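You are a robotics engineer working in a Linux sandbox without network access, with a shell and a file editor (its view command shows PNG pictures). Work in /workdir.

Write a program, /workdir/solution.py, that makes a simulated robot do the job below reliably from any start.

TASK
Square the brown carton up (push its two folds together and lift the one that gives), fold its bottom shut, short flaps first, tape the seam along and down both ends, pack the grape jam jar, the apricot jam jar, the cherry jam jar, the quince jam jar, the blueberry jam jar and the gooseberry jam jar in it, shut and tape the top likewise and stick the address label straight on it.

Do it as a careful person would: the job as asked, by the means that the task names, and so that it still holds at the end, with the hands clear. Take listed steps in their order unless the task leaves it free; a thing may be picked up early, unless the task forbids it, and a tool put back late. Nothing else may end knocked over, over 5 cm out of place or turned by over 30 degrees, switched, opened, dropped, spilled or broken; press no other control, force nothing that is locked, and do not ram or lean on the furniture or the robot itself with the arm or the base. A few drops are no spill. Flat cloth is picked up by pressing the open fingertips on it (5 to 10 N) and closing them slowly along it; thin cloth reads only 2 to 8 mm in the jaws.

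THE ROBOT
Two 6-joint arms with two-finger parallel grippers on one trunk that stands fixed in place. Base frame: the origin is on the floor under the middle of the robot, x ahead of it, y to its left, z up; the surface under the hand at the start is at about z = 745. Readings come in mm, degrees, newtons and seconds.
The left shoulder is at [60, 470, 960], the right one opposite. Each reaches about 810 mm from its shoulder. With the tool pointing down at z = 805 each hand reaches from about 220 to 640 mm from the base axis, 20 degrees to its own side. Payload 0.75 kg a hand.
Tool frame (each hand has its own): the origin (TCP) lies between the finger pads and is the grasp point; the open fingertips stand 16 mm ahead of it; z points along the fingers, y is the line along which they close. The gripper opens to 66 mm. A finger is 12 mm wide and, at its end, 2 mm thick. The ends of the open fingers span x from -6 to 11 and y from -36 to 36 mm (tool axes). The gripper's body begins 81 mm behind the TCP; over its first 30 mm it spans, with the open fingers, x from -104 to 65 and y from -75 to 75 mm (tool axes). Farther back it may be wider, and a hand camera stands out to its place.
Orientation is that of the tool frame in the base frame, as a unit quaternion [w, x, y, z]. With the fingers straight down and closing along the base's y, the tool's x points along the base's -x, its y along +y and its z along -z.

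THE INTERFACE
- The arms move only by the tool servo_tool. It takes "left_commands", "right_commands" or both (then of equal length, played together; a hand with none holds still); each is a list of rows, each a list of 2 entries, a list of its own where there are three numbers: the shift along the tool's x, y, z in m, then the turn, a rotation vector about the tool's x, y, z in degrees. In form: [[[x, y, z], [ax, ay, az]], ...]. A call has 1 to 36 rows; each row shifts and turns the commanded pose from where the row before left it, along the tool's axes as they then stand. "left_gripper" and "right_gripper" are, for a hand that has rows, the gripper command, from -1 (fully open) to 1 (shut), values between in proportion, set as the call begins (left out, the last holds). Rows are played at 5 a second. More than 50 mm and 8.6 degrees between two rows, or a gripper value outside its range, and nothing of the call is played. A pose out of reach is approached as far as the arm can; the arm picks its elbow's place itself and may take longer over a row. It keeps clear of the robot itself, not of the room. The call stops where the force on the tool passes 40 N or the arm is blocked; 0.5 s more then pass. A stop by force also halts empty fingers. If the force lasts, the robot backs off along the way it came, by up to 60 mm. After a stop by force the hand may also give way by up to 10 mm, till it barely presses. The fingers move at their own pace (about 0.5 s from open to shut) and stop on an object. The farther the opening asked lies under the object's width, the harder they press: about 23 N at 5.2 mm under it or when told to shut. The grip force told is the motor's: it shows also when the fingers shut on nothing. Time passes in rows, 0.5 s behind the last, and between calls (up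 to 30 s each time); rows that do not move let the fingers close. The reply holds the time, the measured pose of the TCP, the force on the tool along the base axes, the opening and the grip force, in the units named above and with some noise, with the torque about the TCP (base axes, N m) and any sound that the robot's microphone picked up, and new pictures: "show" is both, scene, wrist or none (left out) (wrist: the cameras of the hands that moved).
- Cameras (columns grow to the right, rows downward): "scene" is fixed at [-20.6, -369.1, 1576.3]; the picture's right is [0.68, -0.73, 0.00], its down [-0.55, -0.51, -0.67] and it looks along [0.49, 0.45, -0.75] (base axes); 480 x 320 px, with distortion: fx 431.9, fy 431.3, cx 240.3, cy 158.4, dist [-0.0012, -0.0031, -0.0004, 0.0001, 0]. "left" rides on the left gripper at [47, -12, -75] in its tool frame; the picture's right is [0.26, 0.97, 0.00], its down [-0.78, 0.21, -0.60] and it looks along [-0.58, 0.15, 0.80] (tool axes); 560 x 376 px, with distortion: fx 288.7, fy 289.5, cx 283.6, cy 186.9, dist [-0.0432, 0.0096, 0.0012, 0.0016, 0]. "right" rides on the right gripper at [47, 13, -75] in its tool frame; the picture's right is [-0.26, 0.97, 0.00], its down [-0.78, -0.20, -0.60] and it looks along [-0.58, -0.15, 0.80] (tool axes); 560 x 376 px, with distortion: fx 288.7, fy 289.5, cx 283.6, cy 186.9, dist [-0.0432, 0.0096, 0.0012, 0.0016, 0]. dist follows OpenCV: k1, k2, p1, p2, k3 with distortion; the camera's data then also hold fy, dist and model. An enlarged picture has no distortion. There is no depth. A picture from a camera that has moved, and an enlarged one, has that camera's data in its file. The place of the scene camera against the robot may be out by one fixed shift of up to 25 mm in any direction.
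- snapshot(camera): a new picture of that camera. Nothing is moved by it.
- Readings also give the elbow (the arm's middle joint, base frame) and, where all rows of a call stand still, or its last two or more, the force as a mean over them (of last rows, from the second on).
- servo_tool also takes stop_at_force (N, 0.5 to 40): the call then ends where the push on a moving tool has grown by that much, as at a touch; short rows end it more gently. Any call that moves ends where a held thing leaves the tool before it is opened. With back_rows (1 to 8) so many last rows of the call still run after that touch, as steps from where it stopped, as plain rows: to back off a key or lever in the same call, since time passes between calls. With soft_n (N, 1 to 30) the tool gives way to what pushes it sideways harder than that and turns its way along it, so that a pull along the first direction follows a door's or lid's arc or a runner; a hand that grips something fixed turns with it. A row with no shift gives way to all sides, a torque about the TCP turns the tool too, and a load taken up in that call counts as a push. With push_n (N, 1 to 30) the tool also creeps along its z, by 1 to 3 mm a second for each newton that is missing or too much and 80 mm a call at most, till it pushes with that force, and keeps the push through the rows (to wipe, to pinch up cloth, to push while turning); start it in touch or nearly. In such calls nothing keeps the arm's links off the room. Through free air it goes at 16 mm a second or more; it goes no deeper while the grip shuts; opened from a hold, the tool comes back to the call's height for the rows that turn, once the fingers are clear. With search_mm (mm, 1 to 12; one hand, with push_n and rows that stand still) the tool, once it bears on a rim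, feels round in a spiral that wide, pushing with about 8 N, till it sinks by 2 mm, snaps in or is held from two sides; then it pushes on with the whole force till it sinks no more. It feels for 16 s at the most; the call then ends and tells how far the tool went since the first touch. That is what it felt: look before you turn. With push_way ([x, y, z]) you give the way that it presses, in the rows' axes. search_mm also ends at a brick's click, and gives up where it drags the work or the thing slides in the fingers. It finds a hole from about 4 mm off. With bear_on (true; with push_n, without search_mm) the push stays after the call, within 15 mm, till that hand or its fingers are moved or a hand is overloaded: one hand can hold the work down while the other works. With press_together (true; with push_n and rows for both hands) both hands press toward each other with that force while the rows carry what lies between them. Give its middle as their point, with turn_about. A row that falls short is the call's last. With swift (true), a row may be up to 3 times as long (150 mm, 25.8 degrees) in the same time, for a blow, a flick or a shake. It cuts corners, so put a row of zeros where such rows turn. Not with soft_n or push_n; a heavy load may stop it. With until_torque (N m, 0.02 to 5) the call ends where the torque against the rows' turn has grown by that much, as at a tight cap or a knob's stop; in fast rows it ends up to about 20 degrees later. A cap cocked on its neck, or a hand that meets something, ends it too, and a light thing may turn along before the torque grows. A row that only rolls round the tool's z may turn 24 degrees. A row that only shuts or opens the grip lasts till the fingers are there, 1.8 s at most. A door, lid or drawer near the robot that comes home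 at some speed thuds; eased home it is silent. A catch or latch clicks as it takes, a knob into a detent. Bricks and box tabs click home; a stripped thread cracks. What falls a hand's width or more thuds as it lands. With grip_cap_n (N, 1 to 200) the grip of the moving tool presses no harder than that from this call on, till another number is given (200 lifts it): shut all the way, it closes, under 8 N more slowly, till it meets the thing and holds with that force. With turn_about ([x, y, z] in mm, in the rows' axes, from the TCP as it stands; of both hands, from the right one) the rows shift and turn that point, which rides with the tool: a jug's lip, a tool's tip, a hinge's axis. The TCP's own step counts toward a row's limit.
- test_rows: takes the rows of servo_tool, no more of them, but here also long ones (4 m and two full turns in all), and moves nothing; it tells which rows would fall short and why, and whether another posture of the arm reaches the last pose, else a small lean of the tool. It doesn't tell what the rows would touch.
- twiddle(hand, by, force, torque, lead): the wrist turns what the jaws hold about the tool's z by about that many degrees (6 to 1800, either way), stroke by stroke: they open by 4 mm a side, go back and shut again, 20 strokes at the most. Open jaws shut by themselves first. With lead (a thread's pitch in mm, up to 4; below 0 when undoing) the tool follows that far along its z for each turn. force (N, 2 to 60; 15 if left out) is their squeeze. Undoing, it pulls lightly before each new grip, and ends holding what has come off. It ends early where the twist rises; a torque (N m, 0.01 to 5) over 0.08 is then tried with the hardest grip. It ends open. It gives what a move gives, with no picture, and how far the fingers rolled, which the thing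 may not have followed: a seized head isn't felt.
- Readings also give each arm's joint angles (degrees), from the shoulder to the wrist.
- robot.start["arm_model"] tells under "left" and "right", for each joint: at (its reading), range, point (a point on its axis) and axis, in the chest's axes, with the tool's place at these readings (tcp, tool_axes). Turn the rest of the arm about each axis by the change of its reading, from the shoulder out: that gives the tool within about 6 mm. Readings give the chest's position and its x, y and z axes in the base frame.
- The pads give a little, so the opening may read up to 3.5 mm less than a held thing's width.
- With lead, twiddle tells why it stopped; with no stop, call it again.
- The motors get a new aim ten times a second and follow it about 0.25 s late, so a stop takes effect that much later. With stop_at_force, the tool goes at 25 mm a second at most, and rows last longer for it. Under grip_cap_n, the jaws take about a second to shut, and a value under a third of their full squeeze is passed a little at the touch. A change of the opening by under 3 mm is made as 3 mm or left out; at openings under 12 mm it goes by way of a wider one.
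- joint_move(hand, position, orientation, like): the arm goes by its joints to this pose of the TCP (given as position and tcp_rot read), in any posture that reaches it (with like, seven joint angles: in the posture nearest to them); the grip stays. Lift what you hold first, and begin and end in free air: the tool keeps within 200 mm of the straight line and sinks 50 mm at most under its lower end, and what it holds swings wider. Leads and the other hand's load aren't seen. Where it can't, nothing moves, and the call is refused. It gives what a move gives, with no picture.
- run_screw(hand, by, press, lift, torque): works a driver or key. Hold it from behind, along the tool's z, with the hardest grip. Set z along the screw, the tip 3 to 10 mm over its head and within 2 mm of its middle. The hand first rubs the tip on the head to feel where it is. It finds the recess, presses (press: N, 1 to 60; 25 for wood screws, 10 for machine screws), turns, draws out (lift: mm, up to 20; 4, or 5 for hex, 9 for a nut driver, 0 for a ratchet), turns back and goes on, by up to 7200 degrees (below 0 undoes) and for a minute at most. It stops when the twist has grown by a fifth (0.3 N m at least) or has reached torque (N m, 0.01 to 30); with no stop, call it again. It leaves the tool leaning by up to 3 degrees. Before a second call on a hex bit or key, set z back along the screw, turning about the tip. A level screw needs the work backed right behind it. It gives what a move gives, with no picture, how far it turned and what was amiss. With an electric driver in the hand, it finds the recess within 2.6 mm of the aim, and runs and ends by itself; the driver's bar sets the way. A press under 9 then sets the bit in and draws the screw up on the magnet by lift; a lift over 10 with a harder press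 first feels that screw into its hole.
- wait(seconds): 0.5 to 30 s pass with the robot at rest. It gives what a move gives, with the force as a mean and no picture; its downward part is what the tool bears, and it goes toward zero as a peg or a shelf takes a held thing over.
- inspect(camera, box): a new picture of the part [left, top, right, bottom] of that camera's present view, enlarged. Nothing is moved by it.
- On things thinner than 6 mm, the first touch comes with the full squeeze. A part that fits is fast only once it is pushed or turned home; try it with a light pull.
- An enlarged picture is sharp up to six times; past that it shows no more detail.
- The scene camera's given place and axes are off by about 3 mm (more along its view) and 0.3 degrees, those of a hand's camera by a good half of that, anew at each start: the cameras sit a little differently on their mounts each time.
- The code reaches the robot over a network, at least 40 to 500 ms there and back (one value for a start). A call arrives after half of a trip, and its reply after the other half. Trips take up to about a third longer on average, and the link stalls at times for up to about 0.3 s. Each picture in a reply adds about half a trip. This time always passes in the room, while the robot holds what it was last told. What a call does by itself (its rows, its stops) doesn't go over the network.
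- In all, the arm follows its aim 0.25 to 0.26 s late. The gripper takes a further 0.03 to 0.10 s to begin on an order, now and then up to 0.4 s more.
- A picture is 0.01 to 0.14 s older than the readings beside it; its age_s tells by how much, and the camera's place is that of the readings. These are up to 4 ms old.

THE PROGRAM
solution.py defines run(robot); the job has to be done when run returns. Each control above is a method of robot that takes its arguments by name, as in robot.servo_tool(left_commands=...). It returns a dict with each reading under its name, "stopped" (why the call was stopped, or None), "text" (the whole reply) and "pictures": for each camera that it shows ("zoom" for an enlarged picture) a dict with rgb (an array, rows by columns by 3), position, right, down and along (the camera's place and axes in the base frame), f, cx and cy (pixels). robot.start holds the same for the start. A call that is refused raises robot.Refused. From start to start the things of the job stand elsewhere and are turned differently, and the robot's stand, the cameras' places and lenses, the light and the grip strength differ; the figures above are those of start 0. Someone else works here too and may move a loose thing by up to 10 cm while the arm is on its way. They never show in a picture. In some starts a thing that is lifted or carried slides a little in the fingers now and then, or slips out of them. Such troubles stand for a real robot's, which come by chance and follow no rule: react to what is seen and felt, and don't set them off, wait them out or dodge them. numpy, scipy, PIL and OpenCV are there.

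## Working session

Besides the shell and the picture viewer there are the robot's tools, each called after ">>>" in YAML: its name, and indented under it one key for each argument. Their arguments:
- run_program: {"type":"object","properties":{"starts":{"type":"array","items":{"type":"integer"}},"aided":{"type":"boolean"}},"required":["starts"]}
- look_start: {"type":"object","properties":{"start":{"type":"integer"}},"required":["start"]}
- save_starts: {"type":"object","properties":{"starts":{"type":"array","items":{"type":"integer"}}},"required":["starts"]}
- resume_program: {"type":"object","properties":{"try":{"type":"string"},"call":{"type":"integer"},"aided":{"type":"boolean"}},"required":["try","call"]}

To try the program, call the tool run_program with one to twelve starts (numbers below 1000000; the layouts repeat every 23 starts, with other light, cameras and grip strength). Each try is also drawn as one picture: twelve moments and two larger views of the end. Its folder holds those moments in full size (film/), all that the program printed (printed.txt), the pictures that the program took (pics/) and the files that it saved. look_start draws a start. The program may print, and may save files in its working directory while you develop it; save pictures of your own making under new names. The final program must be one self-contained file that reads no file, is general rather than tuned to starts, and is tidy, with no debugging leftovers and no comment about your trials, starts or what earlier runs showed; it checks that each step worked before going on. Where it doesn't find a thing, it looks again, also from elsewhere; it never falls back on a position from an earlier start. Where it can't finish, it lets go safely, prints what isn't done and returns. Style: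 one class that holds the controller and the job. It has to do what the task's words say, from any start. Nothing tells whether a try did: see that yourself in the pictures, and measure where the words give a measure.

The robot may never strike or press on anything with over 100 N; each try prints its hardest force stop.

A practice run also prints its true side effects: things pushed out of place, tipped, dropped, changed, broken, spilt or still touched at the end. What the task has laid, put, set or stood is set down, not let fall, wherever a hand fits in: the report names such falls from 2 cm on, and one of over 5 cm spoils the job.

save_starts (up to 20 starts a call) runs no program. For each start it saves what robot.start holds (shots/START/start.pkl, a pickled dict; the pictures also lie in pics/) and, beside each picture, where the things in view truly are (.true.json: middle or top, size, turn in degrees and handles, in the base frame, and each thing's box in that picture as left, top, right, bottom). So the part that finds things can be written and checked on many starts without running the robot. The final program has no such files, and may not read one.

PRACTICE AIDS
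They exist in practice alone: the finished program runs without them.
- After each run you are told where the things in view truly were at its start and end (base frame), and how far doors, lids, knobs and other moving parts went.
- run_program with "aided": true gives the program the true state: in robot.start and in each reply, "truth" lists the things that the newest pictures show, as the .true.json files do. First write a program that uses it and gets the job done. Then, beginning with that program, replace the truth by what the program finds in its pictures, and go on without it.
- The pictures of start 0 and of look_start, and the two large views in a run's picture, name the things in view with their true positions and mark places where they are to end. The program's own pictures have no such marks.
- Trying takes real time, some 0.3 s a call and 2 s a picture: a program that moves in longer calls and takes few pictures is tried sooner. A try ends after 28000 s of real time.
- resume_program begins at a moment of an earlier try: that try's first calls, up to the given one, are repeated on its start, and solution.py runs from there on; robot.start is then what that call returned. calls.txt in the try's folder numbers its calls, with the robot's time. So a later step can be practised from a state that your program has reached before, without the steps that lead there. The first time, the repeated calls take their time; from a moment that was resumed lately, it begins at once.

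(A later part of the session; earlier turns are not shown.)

View /workdir/v/a.png

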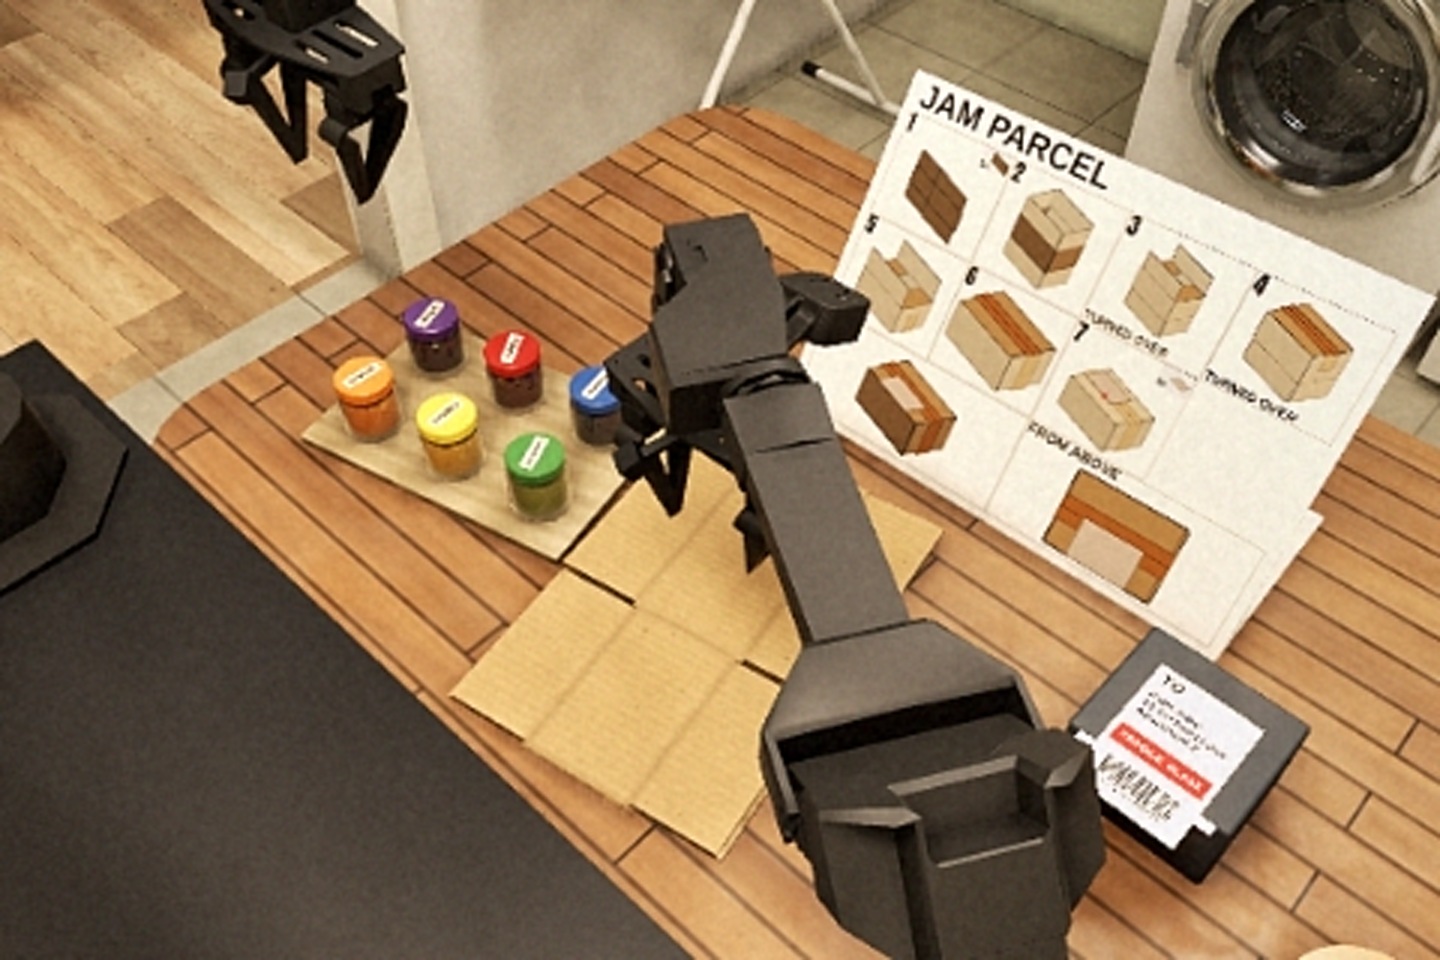

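View /workdir/v/m0.png

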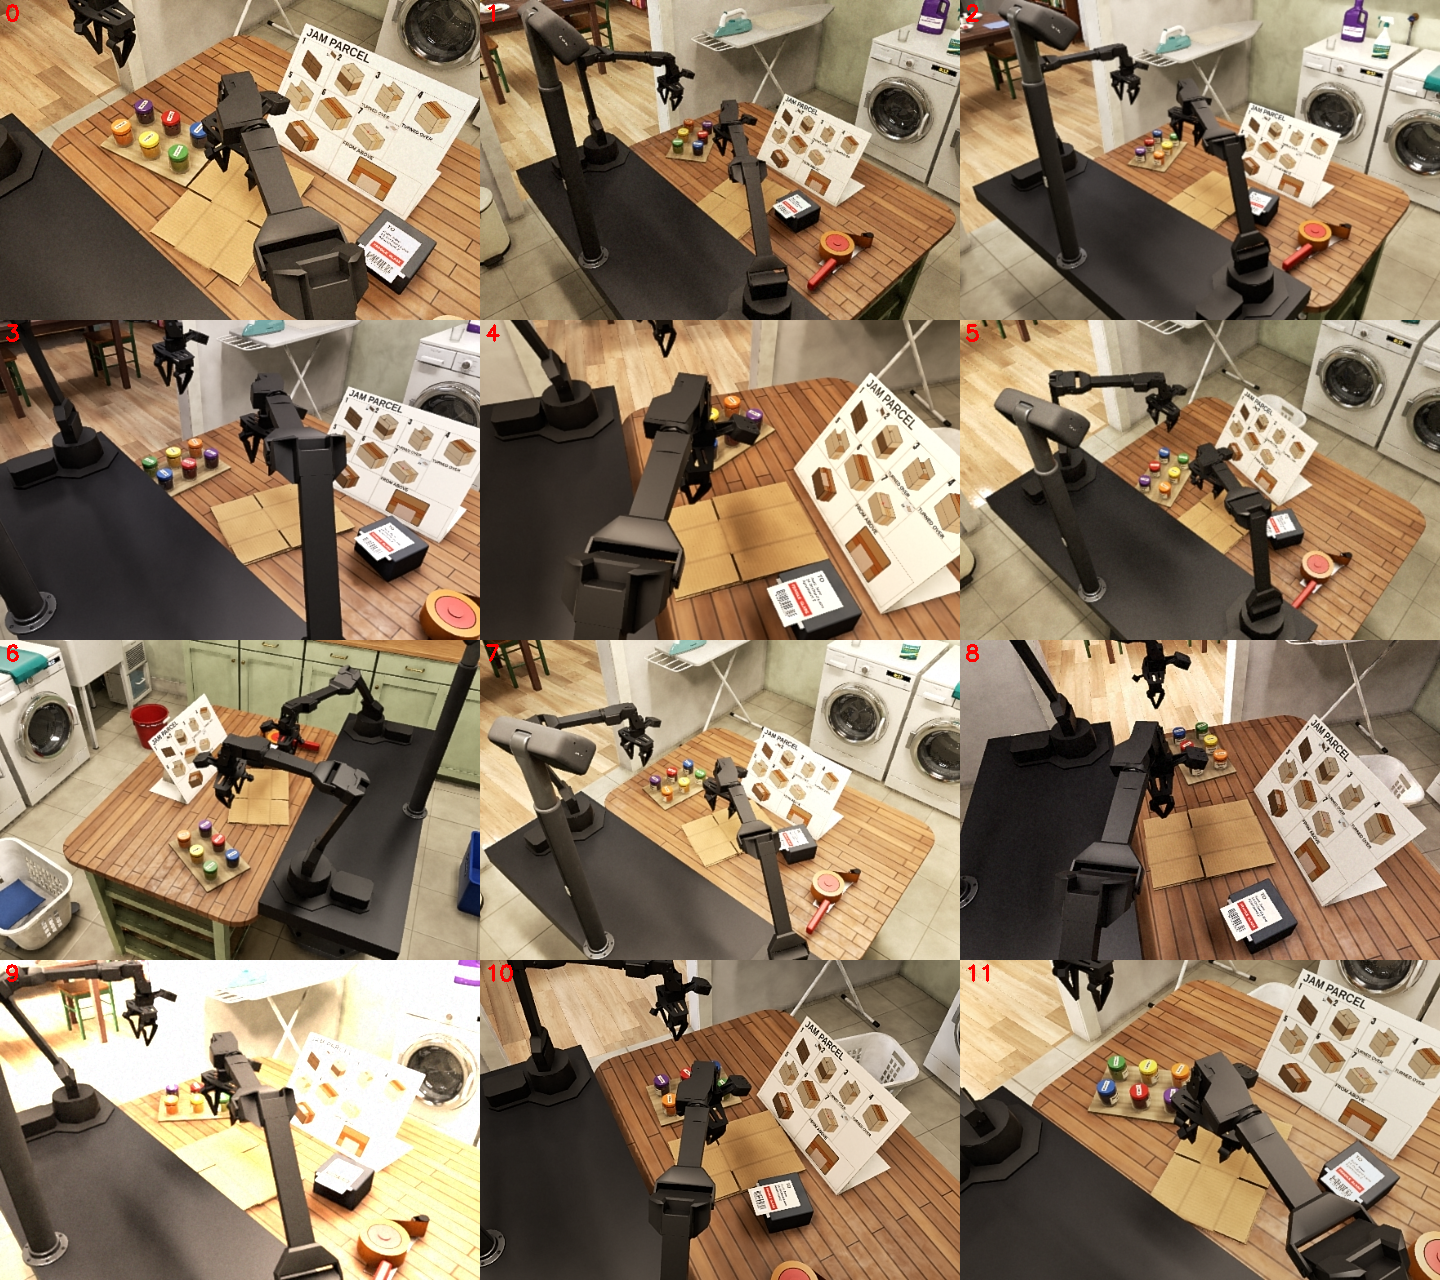

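View /workdir/v/m1.png

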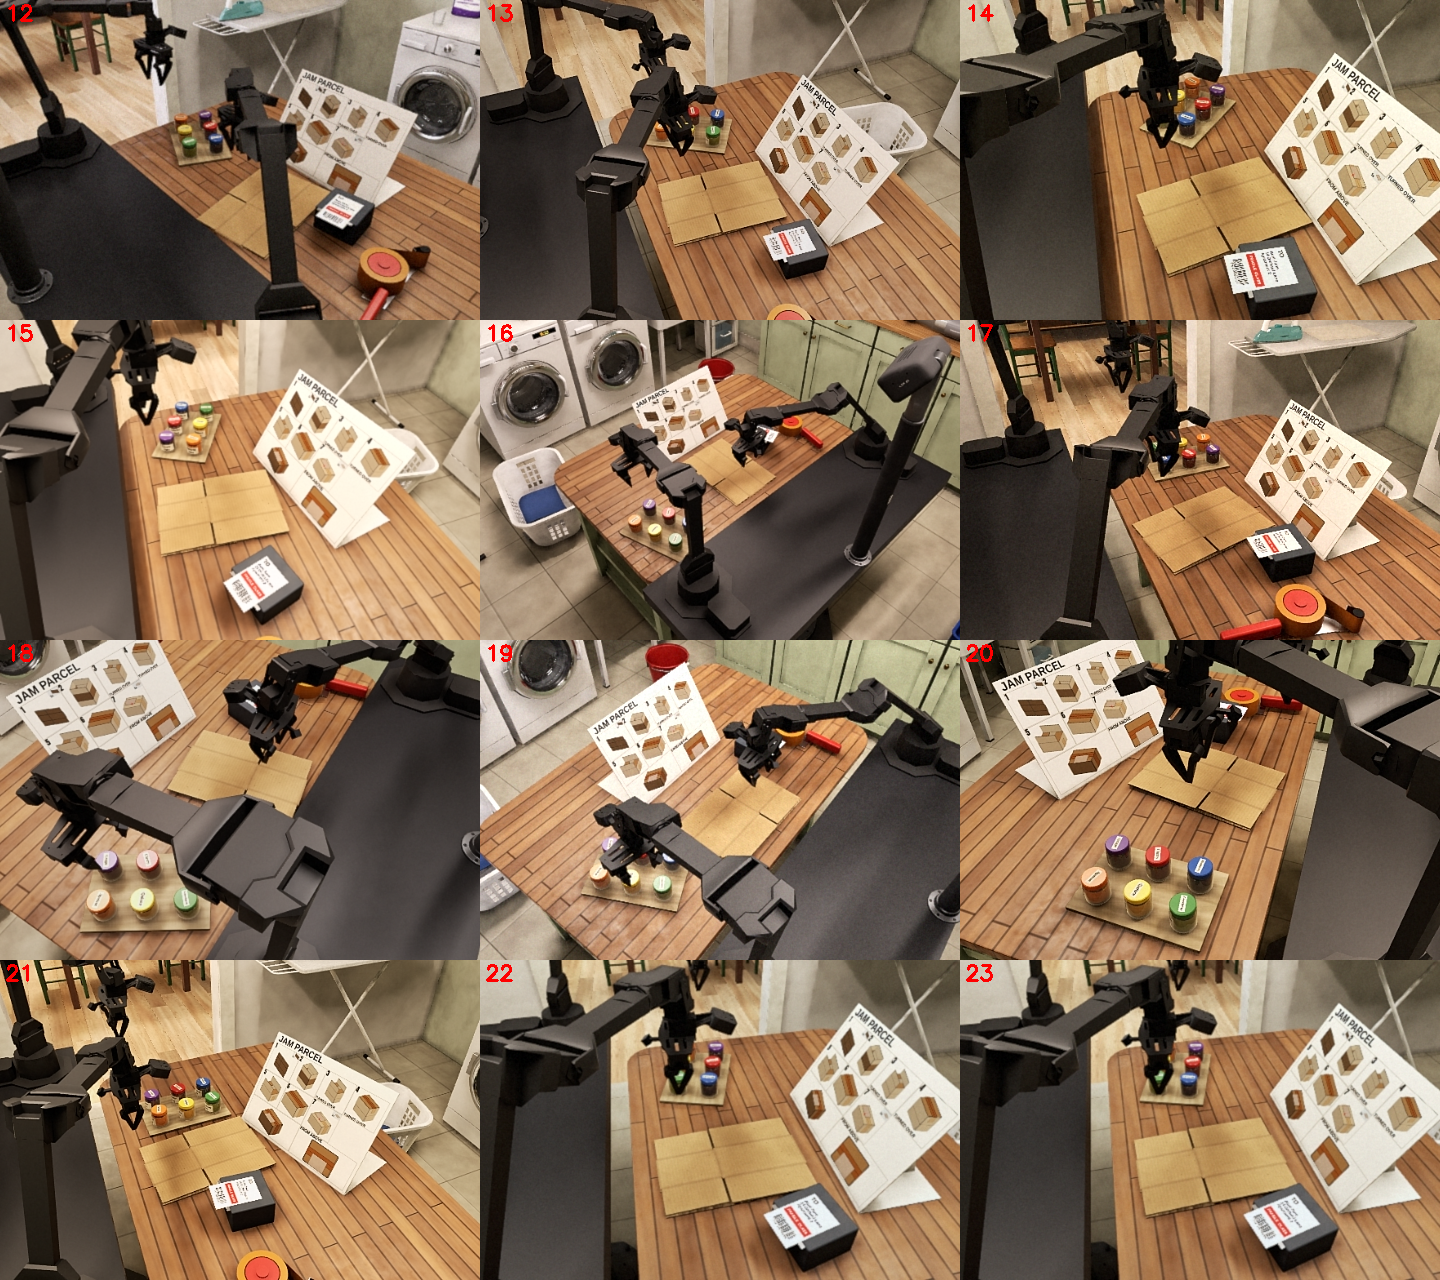

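```bash
cd /workdir; python3 -c "
import json,pickle
for i in range(23):
    d={}
    for c in ['scene','left','right']:
        for t in json.load(open(f'shots/{i}/pics/000_{c}.true.json'))['things']: d[t['name']]=t
    s=pickle.load(open(f'shots/{i}/start.pkl','rb'))
    print('==',i, 'L',s['left_position'],'R',s['right_position'], s['chest position'])
    for k,t in d.items():
        if 'flap' in k or 'wall' in k: continue
        if 'jar' in k and k[:5] not in('grape','goose'): continue
        print('   ',k,t.get('centre',t.get('top')),t.get('size'),t.get('yaw'),t.get('tilt'),t.get('foot_top_z'), t.get('handles',''))
"; cat shots/1/pics/000_scene.true.json
```

```text
== 0 L [328.5, 314.2, 1073.2] R [350.1, -10.7, 951.0] [-0.2, -0.1, 960.0]
    brown carton [335.0, 33.0, 747.0] [200.0, 96.0, 4.0] 10.0 0 [745.0, 748.0] 
    grape jam jar [436.0, 412.0, 783.0] [50.0, 50.0, 57.0] -159.0 0 [755.0, 812.0] 
    brown carton inside [342.0, -8.0, 818.0] [188.0, 128.0] 10.0 None None 
    gooseberry jam jar [387.0, 221.0, 783.0] [50.0, 50.0, 57.0] -155.0 0 [755.0, 812.0] 
    address label [489.0, -284.0, 820.0] [76.0, 114.0, 0.0] -91.0 0 [819.0, 821.0] 
== 1 L [378.9, 436.9, 978.2] R [349.9, 16.3, 950.9] [-0.1, 0.1, 960.3]
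    grape jam jar [573.0, 439.0, 783.0] [50.0, 50.0, 57.0] 136.0 0 [755.0, 812.0] 
    brown carton inside [314.0, -72.0, 818.0] [188.0, 128.0] 11.0 None None 
    gooseberry jam jar [379.0, 400.0, 783.0] [50.0, 50.0, 57.0] 140.0 0 [755.0, 812.0] 
    address label [441.0, -212.0, 820.0] [76.0, 114.0, 0.0] -96.0 0 [819.0, 821.0] 
== 2 L [344.0, 365.1, 1071.7] R [285.8, -33.7, 1054.5] [-0.1, -0.1, 960.0]
    grape jam jar [389.0, 363.0, 783.0] [50.0, 50.0, 57.0] -61.0 0 [755.0, 812.0] 
    brown carton inside [304.0, -100.0, 818.0] [188.0, 128.0] 1.0 None None 
    gooseberry jam jar [586.0, 343.0, 783.0] [50.0, 50.0, 57.0] -57.0 0 [755.0, 812.0] 
    address label [406.0, -248.0, 820.0] [76.0, 114.0, 0.0] -79.0 0 [819.0, 821.0] 
== 3 L [328.2, 320.3, 1048.4] R [349.5, -31.9, 952.8] [-0.0, 0.1, 960.0]
    grape jam jar [409.0, 277.0, 783.0] [50.0, 50.0, 57.0] 100.0 0 [755.0, 812.0] 
    brown carton inside [331.0, -66.0, 818.0] [188.0, 128.0] -17.0 None None 
    gooseberry jam jar [231.0, 363.0, 783.0] [50.0, 50.0, 57.0] 104.0 0 [755.0, 812.0] 
    address label [484.0, -313.0, 820.0] [76.0, 114.0, 0.0] -103.0 0 [819.0, 821.0] 
== 4 L [321.7, 477.3, 1003.4] R [283.4, 38.8, 951.1] [0.1, 0.0, 960.0]
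    grape jam jar [544.0, 383.0, 783.0] [50.0, 50.0, 57.0] 126.0 0 [755.0, 812.0] 
    brown carton inside [317.0, -5.0, 818.0] [188.0, 128.0] 0.0 None None 
    gooseberry jam jar [347.0, 381.0, 783.0] [50.0, 50.0, 57.0] 130.0 0 [755.0, 812.0] 
    address label [443.0, -176.0, 820.0] [76.0, 114.0, 0.0] -87.0 0 [819.0, 821.0] 
== 5 L [372.1, 245.3, 1016.2] R [279.1, -69.4, 953.2] [0.0, -0.0, 960.0]
    grape jam jar [246.0, 241.0, 783.0] [50.0, 50.0, 57.0] -63.0 0 [755.0, 812.0] 
    brown carton inside [295.0, -126.0, 818.0] [188.0, 128.0] -3.0 None None 
    gooseberry jam jar [441.0, 212.0, 783.0] [50.0, 50.0, 57.0] -59.0 0 [755.0, 812.0] 
    address label [411.0, -288.0, 820.0] [76.0, 114.0, 0.0] -122.0 0 [819.0, 821.0] 
== 6 L [328.4, 452.4, 1080.8] R [286.0, 16.9, 952.2] [-0.1, -0.2, 960.0]
    brown carton [362.0, 123.0, 747.0] [200.0, 96.0, 4.0] -70.0 0 [745.0, 748.0] 
    grape jam jar [487.0, 352.0, 783.0] [50.0, 50.0, 57.0] 67.0 0 [755.0, 812.0] 
    brown carton inside [323.0, 109.0, 818.0] [188.0, 128.0] -70.0 None None 
    gooseberry jam jar [382.0, 519.0, 783.0] [50.0, 50.0, 57.0] 71.0 0 [755.0, 812.0] 
    address label [466.0, -175.0, 820.0] [76.0, 114.0, 0.0] -91.0 0 [819.0, 821.0] 
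== 7 L [308.0, 365.7, 1040.2] R [350.8, -2.5, 972.8] [0.0, 0.1, 960.0]
    brown carton [395.0, 70.0, 747.0] [200.0, 96.0, 4.0] -23.0 0 [745.0, 748.0] 
    grape jam jar [443.0, 450.0, 783.0] [50.0, 50.0, 57.0] -92.0 0 [755.0, 812.0] 
    brown carton inside [378.0, 31.0, 818.0] [188.0, 128.0] -23.0 None None 
    gooseberry jam jar [600.0, 330.0, 783.0] [50.0, 50.0, 57.0] -88.0 0 [755.0, 812.0] 
    address label [519.0, -188.0, 820.0] [76.0, 114.0, 0.0] -123.0 0 [819.0, 821.0] 
== 8 L [338.1, 465.9, 977.9] R [281.9, 46.8, 950.7] [0.2, 0.0, 959.8]
    grape jam jar [435.0, 336.0, 783.0] [50.0, 50.0, 57.0] 14.0 0 [755.0, 812.0] 
    brown carton inside [320.0, 14.0, 818.0] [188.0, 128.0] -2.0 None None 
    gooseberry jam jar [505.0, 520.0, 783.0] [50.0, 50.0, 57.0] 18.0 0 [755.0, 812.0] 
    address label [421.0, -208.0, 820.0] [76.0, 114.0, 0.0] -81.0 0 [819.0, 821.0] 
== 9 L [275.7, 395.9, 1053.0] R [284.6, 26.4, 952.0] [0.1, 0.0, 960.1]
    brown carton [343.0, 113.0, 747.0] [200.0, 96.0, 4.0] -94.0 0 [745.0, 748.0] 
    grape jam jar [406.0, 480.0, 783.0] [50.0, 50.0, 57.0] -117.0 0 [755.0, 812.0] 
    brown carton inside [301.0, 116.0, 818.0] [188.0, 128.0] -94.0 None None 
    gooseberry jam jar [499.0, 306.0, 783.0] [50.0, 50.0, 57.0] -113.0 0 [755.0, 812.0] 
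    address label [457.0, -231.0, 820.0] [76.0, 114.0, 0.0] -81.0 0 [819.0, 821.0] 
== 10 L [410.2, 330.7, 1007.1] R [350.4, -4.1, 951.2] [0.0, -0.1, 960.0]
    brown carton [381.0, 30.0, 747.0] [200.0, 96.0, 4.0] -6.0 0 [745.0, 748.0] 
    grape jam jar [361.0, 350.0, 783.0] [50.0, 50.0, 57.0] -87.0 0 [755.0, 812.0] 
    brown carton inside [377.0, -12.0, 818.0] [188.0, 128.0] -6.0 None None 
    gooseberry jam jar [527.0, 244.0, 783.0] [50.0, 50.0, 57.0] -83.0 0 [755.0, 812.0] 
    address label [454.0, -177.0, 820.0] [76.0, 114.0, 0.0] -103.0 0 [819.0, 821.0] 
== 11 L [364.7, 417.6, 1065.4] R [283.9, 35.8, 950.9] [0.1, 0.0, 960.2]
    brown carton [308.0, 45.0, 747.0] [200.0, 96.0, 4.0] 13.0 0 [745.0, 748.0] 
    grape jam jar [426.0, 258.0, 783.0] [50.0, 50.0, 57.0] 36.0 0 [755.0, 812.0] 
    brown carton inside [318.0, 4.0, 818.0] [188.0, 128.0] 13.0 None None 
    gooseberry jam jar [424.0, 456.0, 783.0] [50.0, 50.0, 57.0] 40.0 0 [755.0, 812.0] 
    address label [474.0, -202.0, 820.0] [76.0, 114.0, 0.0] -107.0 0 [819.0, 821.0] 
== 12 L [323.1, 326.1, 1048.8] R [350.1, -23.0, 951.7] [0.1, -0.2, 960.3]
    brown carton [345.0, -75.0, 747.0] [200.0, 96.0, 4.0] 10.0 0 [745.0, 748.0] 
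    grape jam jar [559.0, 411.0, 783.0] [50.0, 50.0, 57.0] 162.0 0 [755.0, 812.0] 
    brown carton inside [352.0, -116.0, 818.0] [188.0, 128.0] 10.0 None None 
    gooseberry jam jar [402.0, 292.0, 783.0] [50.0, 50.0, 57.0] 166.0 0 [755.0, 812.0] 
    address label [486.0, -261.0, 820.0] [76.0, 114.0, 0.0] -81.0 0 [819.0, 821.0] 
== 13 L [371.6, 190.9, 1012.6] R [338.5, -97.5, 1019.8] [-0.1, -0.1, 959.9]
    brown carton [383.0, -93.0, 747.0] [200.0, 96.0, 4.0] -7.0 0 [745.0, 748.0] 
    grape jam jar [432.0, 310.0, 783.0] [50.0, 50.0, 57.0] -115.0 0 [755.0, 812.0] 
    brown carton inside [378.0, -135.0, 818.0] [188.0, 128.0] -7.0 None None 
    gooseberry jam jar [531.0, 139.0, 783.0] [50.0, 50.0, 57.0] -111.0 0 [755.0, 812.0] 
    address label [535.0, -354.0, 820.0] [76.0, 114.0, 0.0] -97.0 0 [819.0, 821.0] 
== 14 L [365.6, 202.2, 1018.7] R [328.4, -127.4, 982.7] [0.0, -0.1, 960.1]
    brown carton [378.0, -155.0, 747.0] [200.0, 96.0, 4.0] 8.0 0 [745.0, 748.0] 
    grape jam jar [565.0, 267.0, 783.0] [50.0, 50.0, 57.0] 143.0 0 [755.0, 812.0] 
    brown carton inside [384.0, -197.0, 818.0] [188.0, 128.0] 8.0 None None 
    gooseberry jam jar [376.0, 208.0, 783.0] [50.0, 50.0, 57.0] 147.0 0 [755.0, 812.0] 
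    address label [452.0, -357.0, 820.0] [76.0, 114.0, 0.0] -95.0 0 [819.0, 821.0] 
== 15 L [319.5, 270.2, 1063.8] R [283.9, -52.5, 1075.1] [0.0, -0.1, 960.0]
    brown carton [349.0, -92.0, 747.0] [200.0, 96.0, 4.0] -6.0 0 [745.0, 748.0] 
    grape jam jar [326.0, 199.0, 783.0] [50.0, 50.0, 57.0] -19.0 0 [755.0, 812.0] 
    brown carton inside [345.0, -134.0, 818.0] [188.0, 128.0] -6.0 None None 
    gooseberry jam jar [486.0, 314.0, 783.0] [50.0, 50.0, 57.0] -15.0 0 [755.0, 812.0] 
    address label [426.0, -372.0, 820.0] [76.0, 114.0, 0.0] -74.0 0 [819.0, 821.0] 
== 16 L [419.8, 414.9, 1019.9] R [285.6, 19.2, 951.0] [0.0, -0.0, 960.0]
    brown carton [371.0, -28.0, 747.0] [200.0, 96.0, 4.0] 1.0 0 [745.0, 748.0] 
    grape jam jar [471.0, 362.0, 783.0] [50.0, 50.0, 57.0] 116.0 0 [755.0, 812.0] 
    brown carton inside [371.0, -70.0, 818.0] [188.0, 128.0] 1.0 None None 
    gooseberry jam jar [275.0, 393.0, 783.0] [50.0, 50.0, 57.0] 120.0 0 [755.0, 812.0] 
    address label [451.0, -249.0, 820.0] [76.0, 114.0, 0.0] -68.0 0 [819.0, 821.0] 
== 17 L [349.7, 317.8, 1075.8] R [349.5, -38.5, 993.7] [0.0, -0.1, 960.3]
    brown carton [401.0, -33.0, 747.0] [200.0, 96.0, 4.0] 11.0 0 [745.0, 748.0] 
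    grape jam jar [643.0, 285.0, 783.0] [50.0, 50.0, 57.0] 95.0 0 [755.0, 812.0] 
    brown carton inside [409.0, -74.0, 818.0] [188.0, 128.0] 11.0 None None 
    gooseberry jam jar [471.0, 383.0, 783.0] [50.0, 50.0, 57.0] 99.0 0 [755.0, 812.0] 
    address label [568.0, -232.0, 820.0] [76.0, 114.0, 0.0] -96.0 0 [819.0, 821.0] 
== 18 L [391.8, 444.9, 982.9] R [281.2, 51.4, 950.3] [0.0, -0.1, 960.0]
    grape jam jar [479.0, 419.0, 783.0] [50.0, 50.0, 57.0] 130.0 0 [755.0, 812.0] 
    brown carton inside [313.0, -35.0, 818.0] [188.0, 128.0] 10.0 None None 
    gooseberry jam jar [282.0, 402.0, 783.0] [50.0, 50.0, 57.0] 134.0 0 [755.0, 812.0] 
    address label [442.0, -208.0, 820.0] [76.0, 114.0, 0.0] -106.0 0 [819.0, 821.0] 
== 19 L [381.0, 434.5, 986.5] R [350.1, 10.4, 951.8] [0.0, -0.1, 959.9]
    grape jam jar [599.0, 369.0, 783.0] [50.0, 50.0, 57.0] 124.0 0 [755.0, 812.0] 
    brown carton inside [440.0, -54.0, 818.0] [188.0, 128.0] 89.0 None None 
    gooseberry jam jar [401.0, 371.0, 783.0] [50.0, 50.0, 57.0] 128.0 0 [755.0, 812.0] 
    address label [484.0, -235.0, 820.0] [76.0, 114.0, 0.0] -90.0 0 [819.0, 821.0] 
== 20 L [365.3, 261.5, 1060.9] R [282.3, -56.9, 1042.1] [0.0, 0.0, 960.0]
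    brown carton [381.0, -63.0, 747.0] [200.0, 96.0, 4.0] -10.0 0 [745.0, 748.0] 
    grape jam jar [535.0, 251.0, 783.0] [50.0, 50.0, 57.0] 97.0 0 [755.0, 812.0] 
    brown carton inside [374.0, -104.0, 818.0] [188.0, 128.0] -10.0 None None 
    gooseberry jam jar [360.0, 343.0, 783.0] [50.0, 50.0, 57.0] 101.0 0 [755.0, 812.0] 
    address label [477.0, -307.0, 820.0] [76.0, 114.0, 0.0] -92.0 0 [819.0, 821.0] 
== 21 L [307.5, 176.4, 1077.8] R [282.6, -55.4, 953.0] [0.1, 0.1, 960.1]
    brown carton [394.0, -53.0, 747.0] [200.0, 96.0, 4.0] 3.0 0 [745.0, 748.0] 
    grape jam jar [380.0, 233.0, 783.0] [50.0, 50.0, 57.0] -81.0 0 [755.0, 812.0] 
    brown carton inside [397.0, -95.0, 818.0] [188.0, 128.0] 3.0 None None 
    gooseberry jam jar [557.0, 146.0, 783.0] [50.0, 50.0, 57.0] -77.0 0 [755.0, 812.0] 
    address label [468.0, -266.0, 820.0] [76.0, 114.0, 0.0] -96.0 0 [819.0, 821.0] 
== 22 L [457.6, 376.9, 1006.6] R [347.0, -57.4, 977.8] [-0.1, -0.1, 960.1]
    grape jam jar [504.0, 344.0, 783.0] [50.0, 50.0, 57.0] 170.0 0 [755.0, 812.0] 
    brown carton inside [379.0, -137.0, 818.0] [188.0, 128.0] 1.0 None None 
    gooseberry jam jar [364.0, 205.0, 783.0] [50.0, 50.0, 57.0] 174.0 0 [755.0, 812.0] 
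    address label [525.0, -324.0, 820.0] [76.0, 114.0, 0.0] -77.0 0 [819.0, 821.0] 
{"time_s": 0.0, "things": [{"name": "grape jam jar", "centre": [573.0, 439.0, 783.0], "size": [50.0, 50.0, 57.0], "yaw": 136.0, "tilt": 0, "foot_top_z": [755.0, 812.0], "box": [221, 121, 233, 135]}, {"name": "brown carton inside", "top": [314.0, -72.0, 818.0], "size": [188.0, 128.0], "yaw": 11.0}, {"name": "apricot jam jar", "centre": [517.0, 510.0, 783.0], "size": [50.0, 50.0, 57.0], "yaw": 114.0, "tilt": 0, "foot_top_z": [755.0, 812.0], "box": [204, 118, 214, 133]}, {"name": "cherry jam jar", "centre": [504.0, 385.0, 783.0], "size": [50.0, 50.0, 57.0], "yaw": 148.0, "tilt": 0, "foot_top_z": [755.0, 812.0], "box": [217, 131, 228, 145]}, {"name": "quince jam jar", "centre": [448.0, 455.0, 783.0], "size": [50.0, 50.0, 57.0], "yaw": 123.0, "tilt": 0, "foot_top_z": [755.0, 812.0], "box": [198, 128, 209, 143]}, {"name": "blueberry jam jar", "centre": [435.0, 330.0, 783.0], "size": [50.0, 50.0, 57.0], "yaw": 128.0, "tilt": 0, "foot_top_z": [755.0, 812.0], "box": [212, 140, 224, 157]}, {"name": "gooseberry jam jar", "centre": [379.0, 400.0, 783.0], "size": [50.0, 50.0, 57.0], "yaw": 140.0, "tilt": 0, "foot_top_z": [755.0, 812.0], "box": [192, 139, 204, 155]}, {"name": "address label", "centre": [441.0, -212.0, 820.0], "size": [76.0, 114.0, 0.0], "yaw": -96.0, "tilt": 0, "foot_top_z": [819.0, 821.0], "box": [293, 194, 331, 218]}, {"name": "brown carton front top flap", "centre": [290.0, 52.0, 747.0], "handles": [[285.0, 79.0, 747.0]], "moves": "turns", "axis": [0.98, 0.18, 0.0], "pivot": [297.0, 17.0, 747.0], "now": 0.0, "shut_open": [90.0, 0.0]}, {"name": "brown carton left wall", "centre": [276.0, -36.0, 753.0], "moves": "turns", "axis": [0.18, -0.98, 0.0], "pivot": [345.0, -23.0, 754.0], "now":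 2.0, "shut_open": [90.0, 0.0], "box": [228, 199, 264, 228]}, {"name": "brown carton left top flap", "centre": [262.0, 43.0, 753.0], "handles": [[257.0, 69.0, 753.0]], "moves": "turns", "axis": [-0.98, -0.18, -0.03], "pivot": [268.0, 7.0, 753.0], "now": 0.0, "shut_open": [90.0, 0.0], "box": [216, 192, 245, 215]}, {"name": "brown carton back wall", "centre": [443.0, -5.0, 756.0], "moves": "turns", "axis": [0.18, -0.98, 0.0], "pivot": [542.0, 14.0, 754.0], "now": 178.0, "shut_open": [90.0, 0.0], "box": [245, 178, 296, 210]}, {"name": "brown carton back top flap", "centre": [428.0, 78.0, 756.0], "handles": [[423.0, 104.0, 756.0]], "moves": "turns", "axis": [-0.98, -0.18, 0.0], "pivot": [435.0, 43.0, 756.0], "now": 0.0, "shut_open": [90.0, 0.0], "box": [232, 178, 262, 198]}, {"name": "brown carton front bottom flap", "centre": [321.0, -113.0, 747.0], "handles": [[295.0, -146.0, 747.0]], "moves": "turns", "axis": [-0.98, -0.18, 0.0], "pivot": [315.0, -78.0, 747.0], "now": 0.0, "shut_open": [90.0, 0.0], "box": [257, 210, 290, 241]}, {"name": "brown carton left bottom flap", "centre": [291.0, -115.0, 753.0], "handles": [[318.0, -137.0, 754.0]], "moves": "turns", "axis": [0.98, 0.18, 0.03], "pivot": [284.0, -80.0, 753.0], "now": 0.0, "shut_open": [90.0, 0.0], "box": [244, 209, 271, 239]}, {"name": "brown carton back bottom flap", "centre": [459.0, -87.0, 756.0], "handles": [[496.0, -108.0, 756.0]], "moves": "turns", "axis": [0.98, 0.18, 0.0], "pivot": [452.0, -52.0, 756.0], "now": 0.0, "shut_open": [90.0, 0.0], "box": [266, 184, 311, 214]}]}
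```

>>> look_start:
  start: 7

```text
t: 0.0
left_position: [308.0, 365.7, 1040.2]
left_tcp_rot: [-0.009, 0.001, 1.0, 0.003]
left_ft_force: [-0.8, -1.1, 0.0]
left_torque: [-0.03, 0.02, 0.01]
left_gripper_width: 66.1
left_grasp_force: 0.0
left_joint angles: [22.8, -16.2, 0.0, 110.9, 0.1, 86.3, 22.6]
left_elbow: [36.0, 479.7, 1265.1]
right_position: [350.8, -2.5, 972.8]
right_tcp_rot: [-0.007, -0.004, 1.0, -0.011]
right_ft_force: [-0.1, -1.6, -0.2]
right_torque: [0.02, 0.0, 0.0]
right_gripper_width: 66.1
right_grasp_force: 0.0
right_joint angles: [58.1, 47.1, 0.0, 33.0, 0.0, 101.4, 57.6]
right_elbow: [197.1, -249.0, 1121.1]
chest position: [0.0, 0.1, 960.0]
chest axes: [[1.0, -0.0002, 0.0], [0.0002, 1.0, 0.0], [0.0, 0.0, 1.0]]
pictures: runs/003_start7/pics/000_scene.png, runs/003_start7/pics/000_right.png, runs/003_start7/pics/000_left.png
```

```bash
cd /workdir; ls -R runs; python3 -c "
import cv2,numpy as np
for k in range(2):
    ims=[cv2.imread(f'shots/{min(i,22)}/pics/000_right.png') for i in range(k*12,k*12+12)]
    for j,im in enumerate(ims): cv2.putText(im,str(k*12+j),(5,20),0,0.7,(0,0,255),2)
    cv2.imwrite(f'v/m{k}.png',np.vstack([np.hstack(ims[r*3:r*3+3]) for r in range(4)]))
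"
```

```text
runs:
003_start7

runs/003_start7:
pics

runs/003_start7/pics:
000_left.json
000_left.png
000_right.json
000_right.png
000_scene.json
000_scene.png
```

View /workdir/runs/003_start7/pics/000_scene.png

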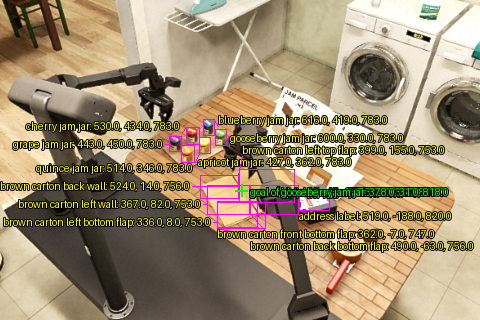

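View /workdir/v/m0.png

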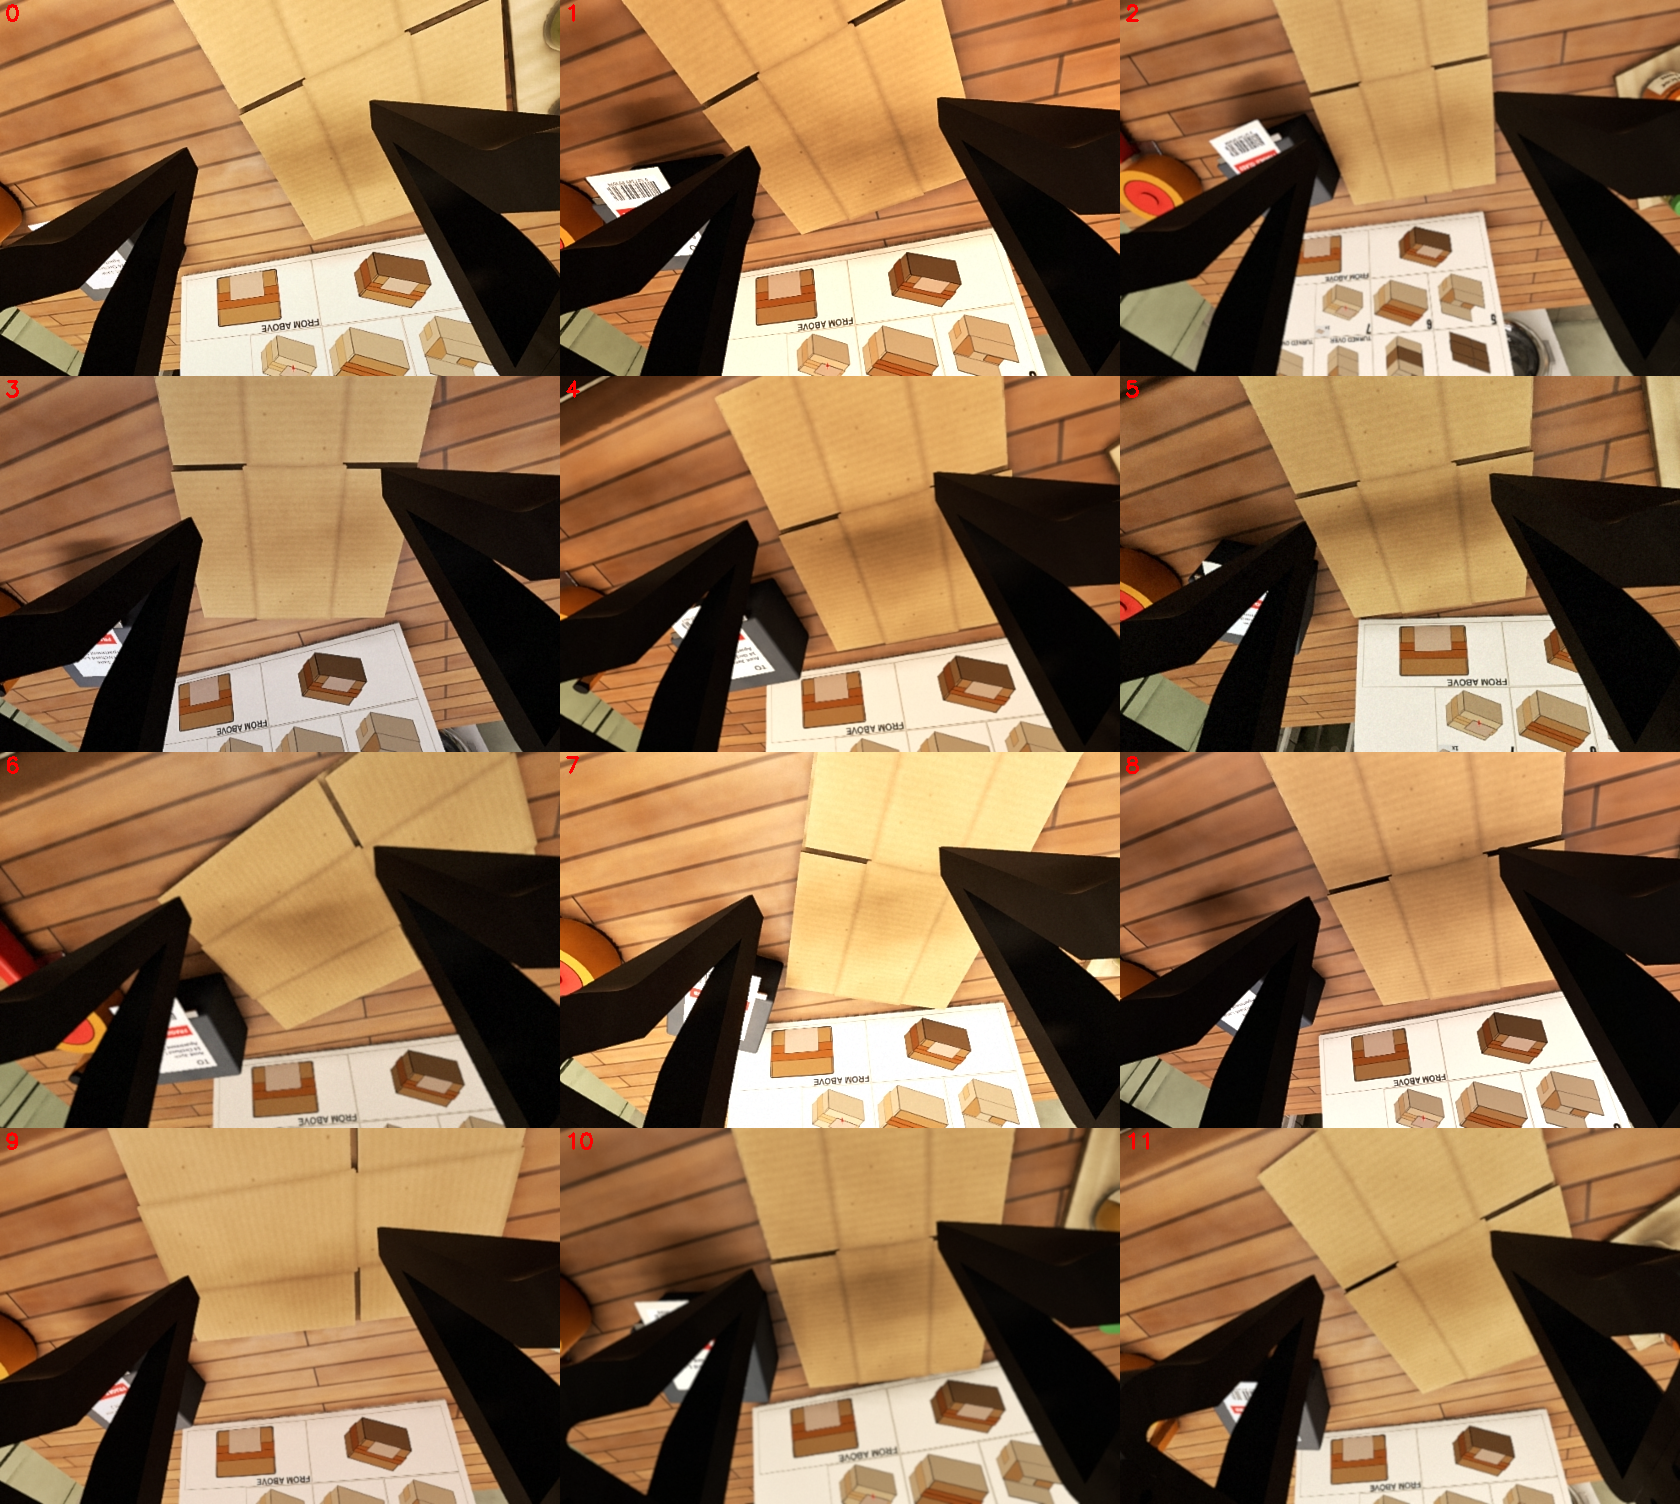

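```bash
cd /workdir; cat > solution.py <<'EOF'
import numpy as np, json
from scipy.spatial.transform import Rotation as Ro
def q2R(q): return Ro.from_quat([q[1],q[2],q[3],q[0]]).as_matrix()
def down(yaw=0,pitch=0,roll=0):
    R0=np.array([[-1,0,0],[0,1,0],[0,0,-1.]])
    return Ro.from_euler('z',yaw,degrees=True).as_matrix()@Ro.from_euler('y',pitch,degrees=True).as_matrix()@Ro.from_euler('x',roll,degrees=True).as_matrix()@R0
class B:
    def __init__(s,robot):
        s.r=robot; s.last=robot.start
        s.cmd={h:(np.array(s.last[h+'_position'],float),q2R(s.last[h+'_tcp_rot'])) for h in('left','right')}
    def go(s,h,p,R,step=30,show='none',**k):
        p0,R0=s.cmd[h]; p=np.array(p,float)
        rv=Ro.from_matrix(R0.T@R).as_rotvec()
        n=int(max(1,np.ceil(np.linalg.norm(p-p0)/step),np.ceil(np.degrees(np.linalg.norm(rv))/7)))
        rows=[];Rc=R0
        for i in range(n):
            rows.append([list(Rc.T@(p-p0)/n/1000),list(np.degrees(rv)/n)]); Rc=Rc@Ro.from_rotvec(rv/n).as_matrix()
        rows+= [[[0,0,0],[0,0,0]]]*2
        r=s.r.servo_tool(**{h+'_commands':rows},show=show,**k); s.last=r
        s.cmd[h]=(p,R)
        print(r['text']); print('ERR',h,np.round(np.array(r[h+'_position'])-p,1),np.round(Ro.from_matrix(q2R(r[h+'_tcp_rot'])@R.T).as_rotvec(degrees=True),1))
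        return r
def run(robot):
    b=B(robot)
    print(robot.start.get('truth'))
    print(dir(robot))
    b.go('left',[300,450,1050],down(0))
    b.go('right',[330,-50,1050],down(0,-35),show='both')
    for box in ([100,100,330,254],[250,100,480,254],[100,220,330,374],[250,220,480,374]):
        print(robot.inspect(camera='right',box=box)['text'])
    b.go('right',[380,-250,1000],down(0),show='both')
    b.go('right',[380,-250,900],down(0,-20),show='both')
    b.go('right',[400,-480,1000],down(0),show='both')
    b.go('right',[400,-480,900],down(0),show='both')
    b.go('right',[480,-480,950],down(0,30),show='both')
    b.go('right',[480,-380,900],down(-70,0),show='both')
    b.go('right',[480,-600,900],down(70,0),show='both')
    b.go('right',[480,-380,900],down(70,-10),show='both')
    b.go('right',[330,-300,1100],down(0,0),show='both')
    for box in ([330,160,480,260],[200,100,380,220]):
        print(robot.inspect(camera='scene',box=box)['text'])
    print(robot.test_rows(right_commands=[[[0,0,0.3],[0,0,0]],[[-0.5,0,0],[0,0,0]]]))
EOF
```

```text
(no output)
```

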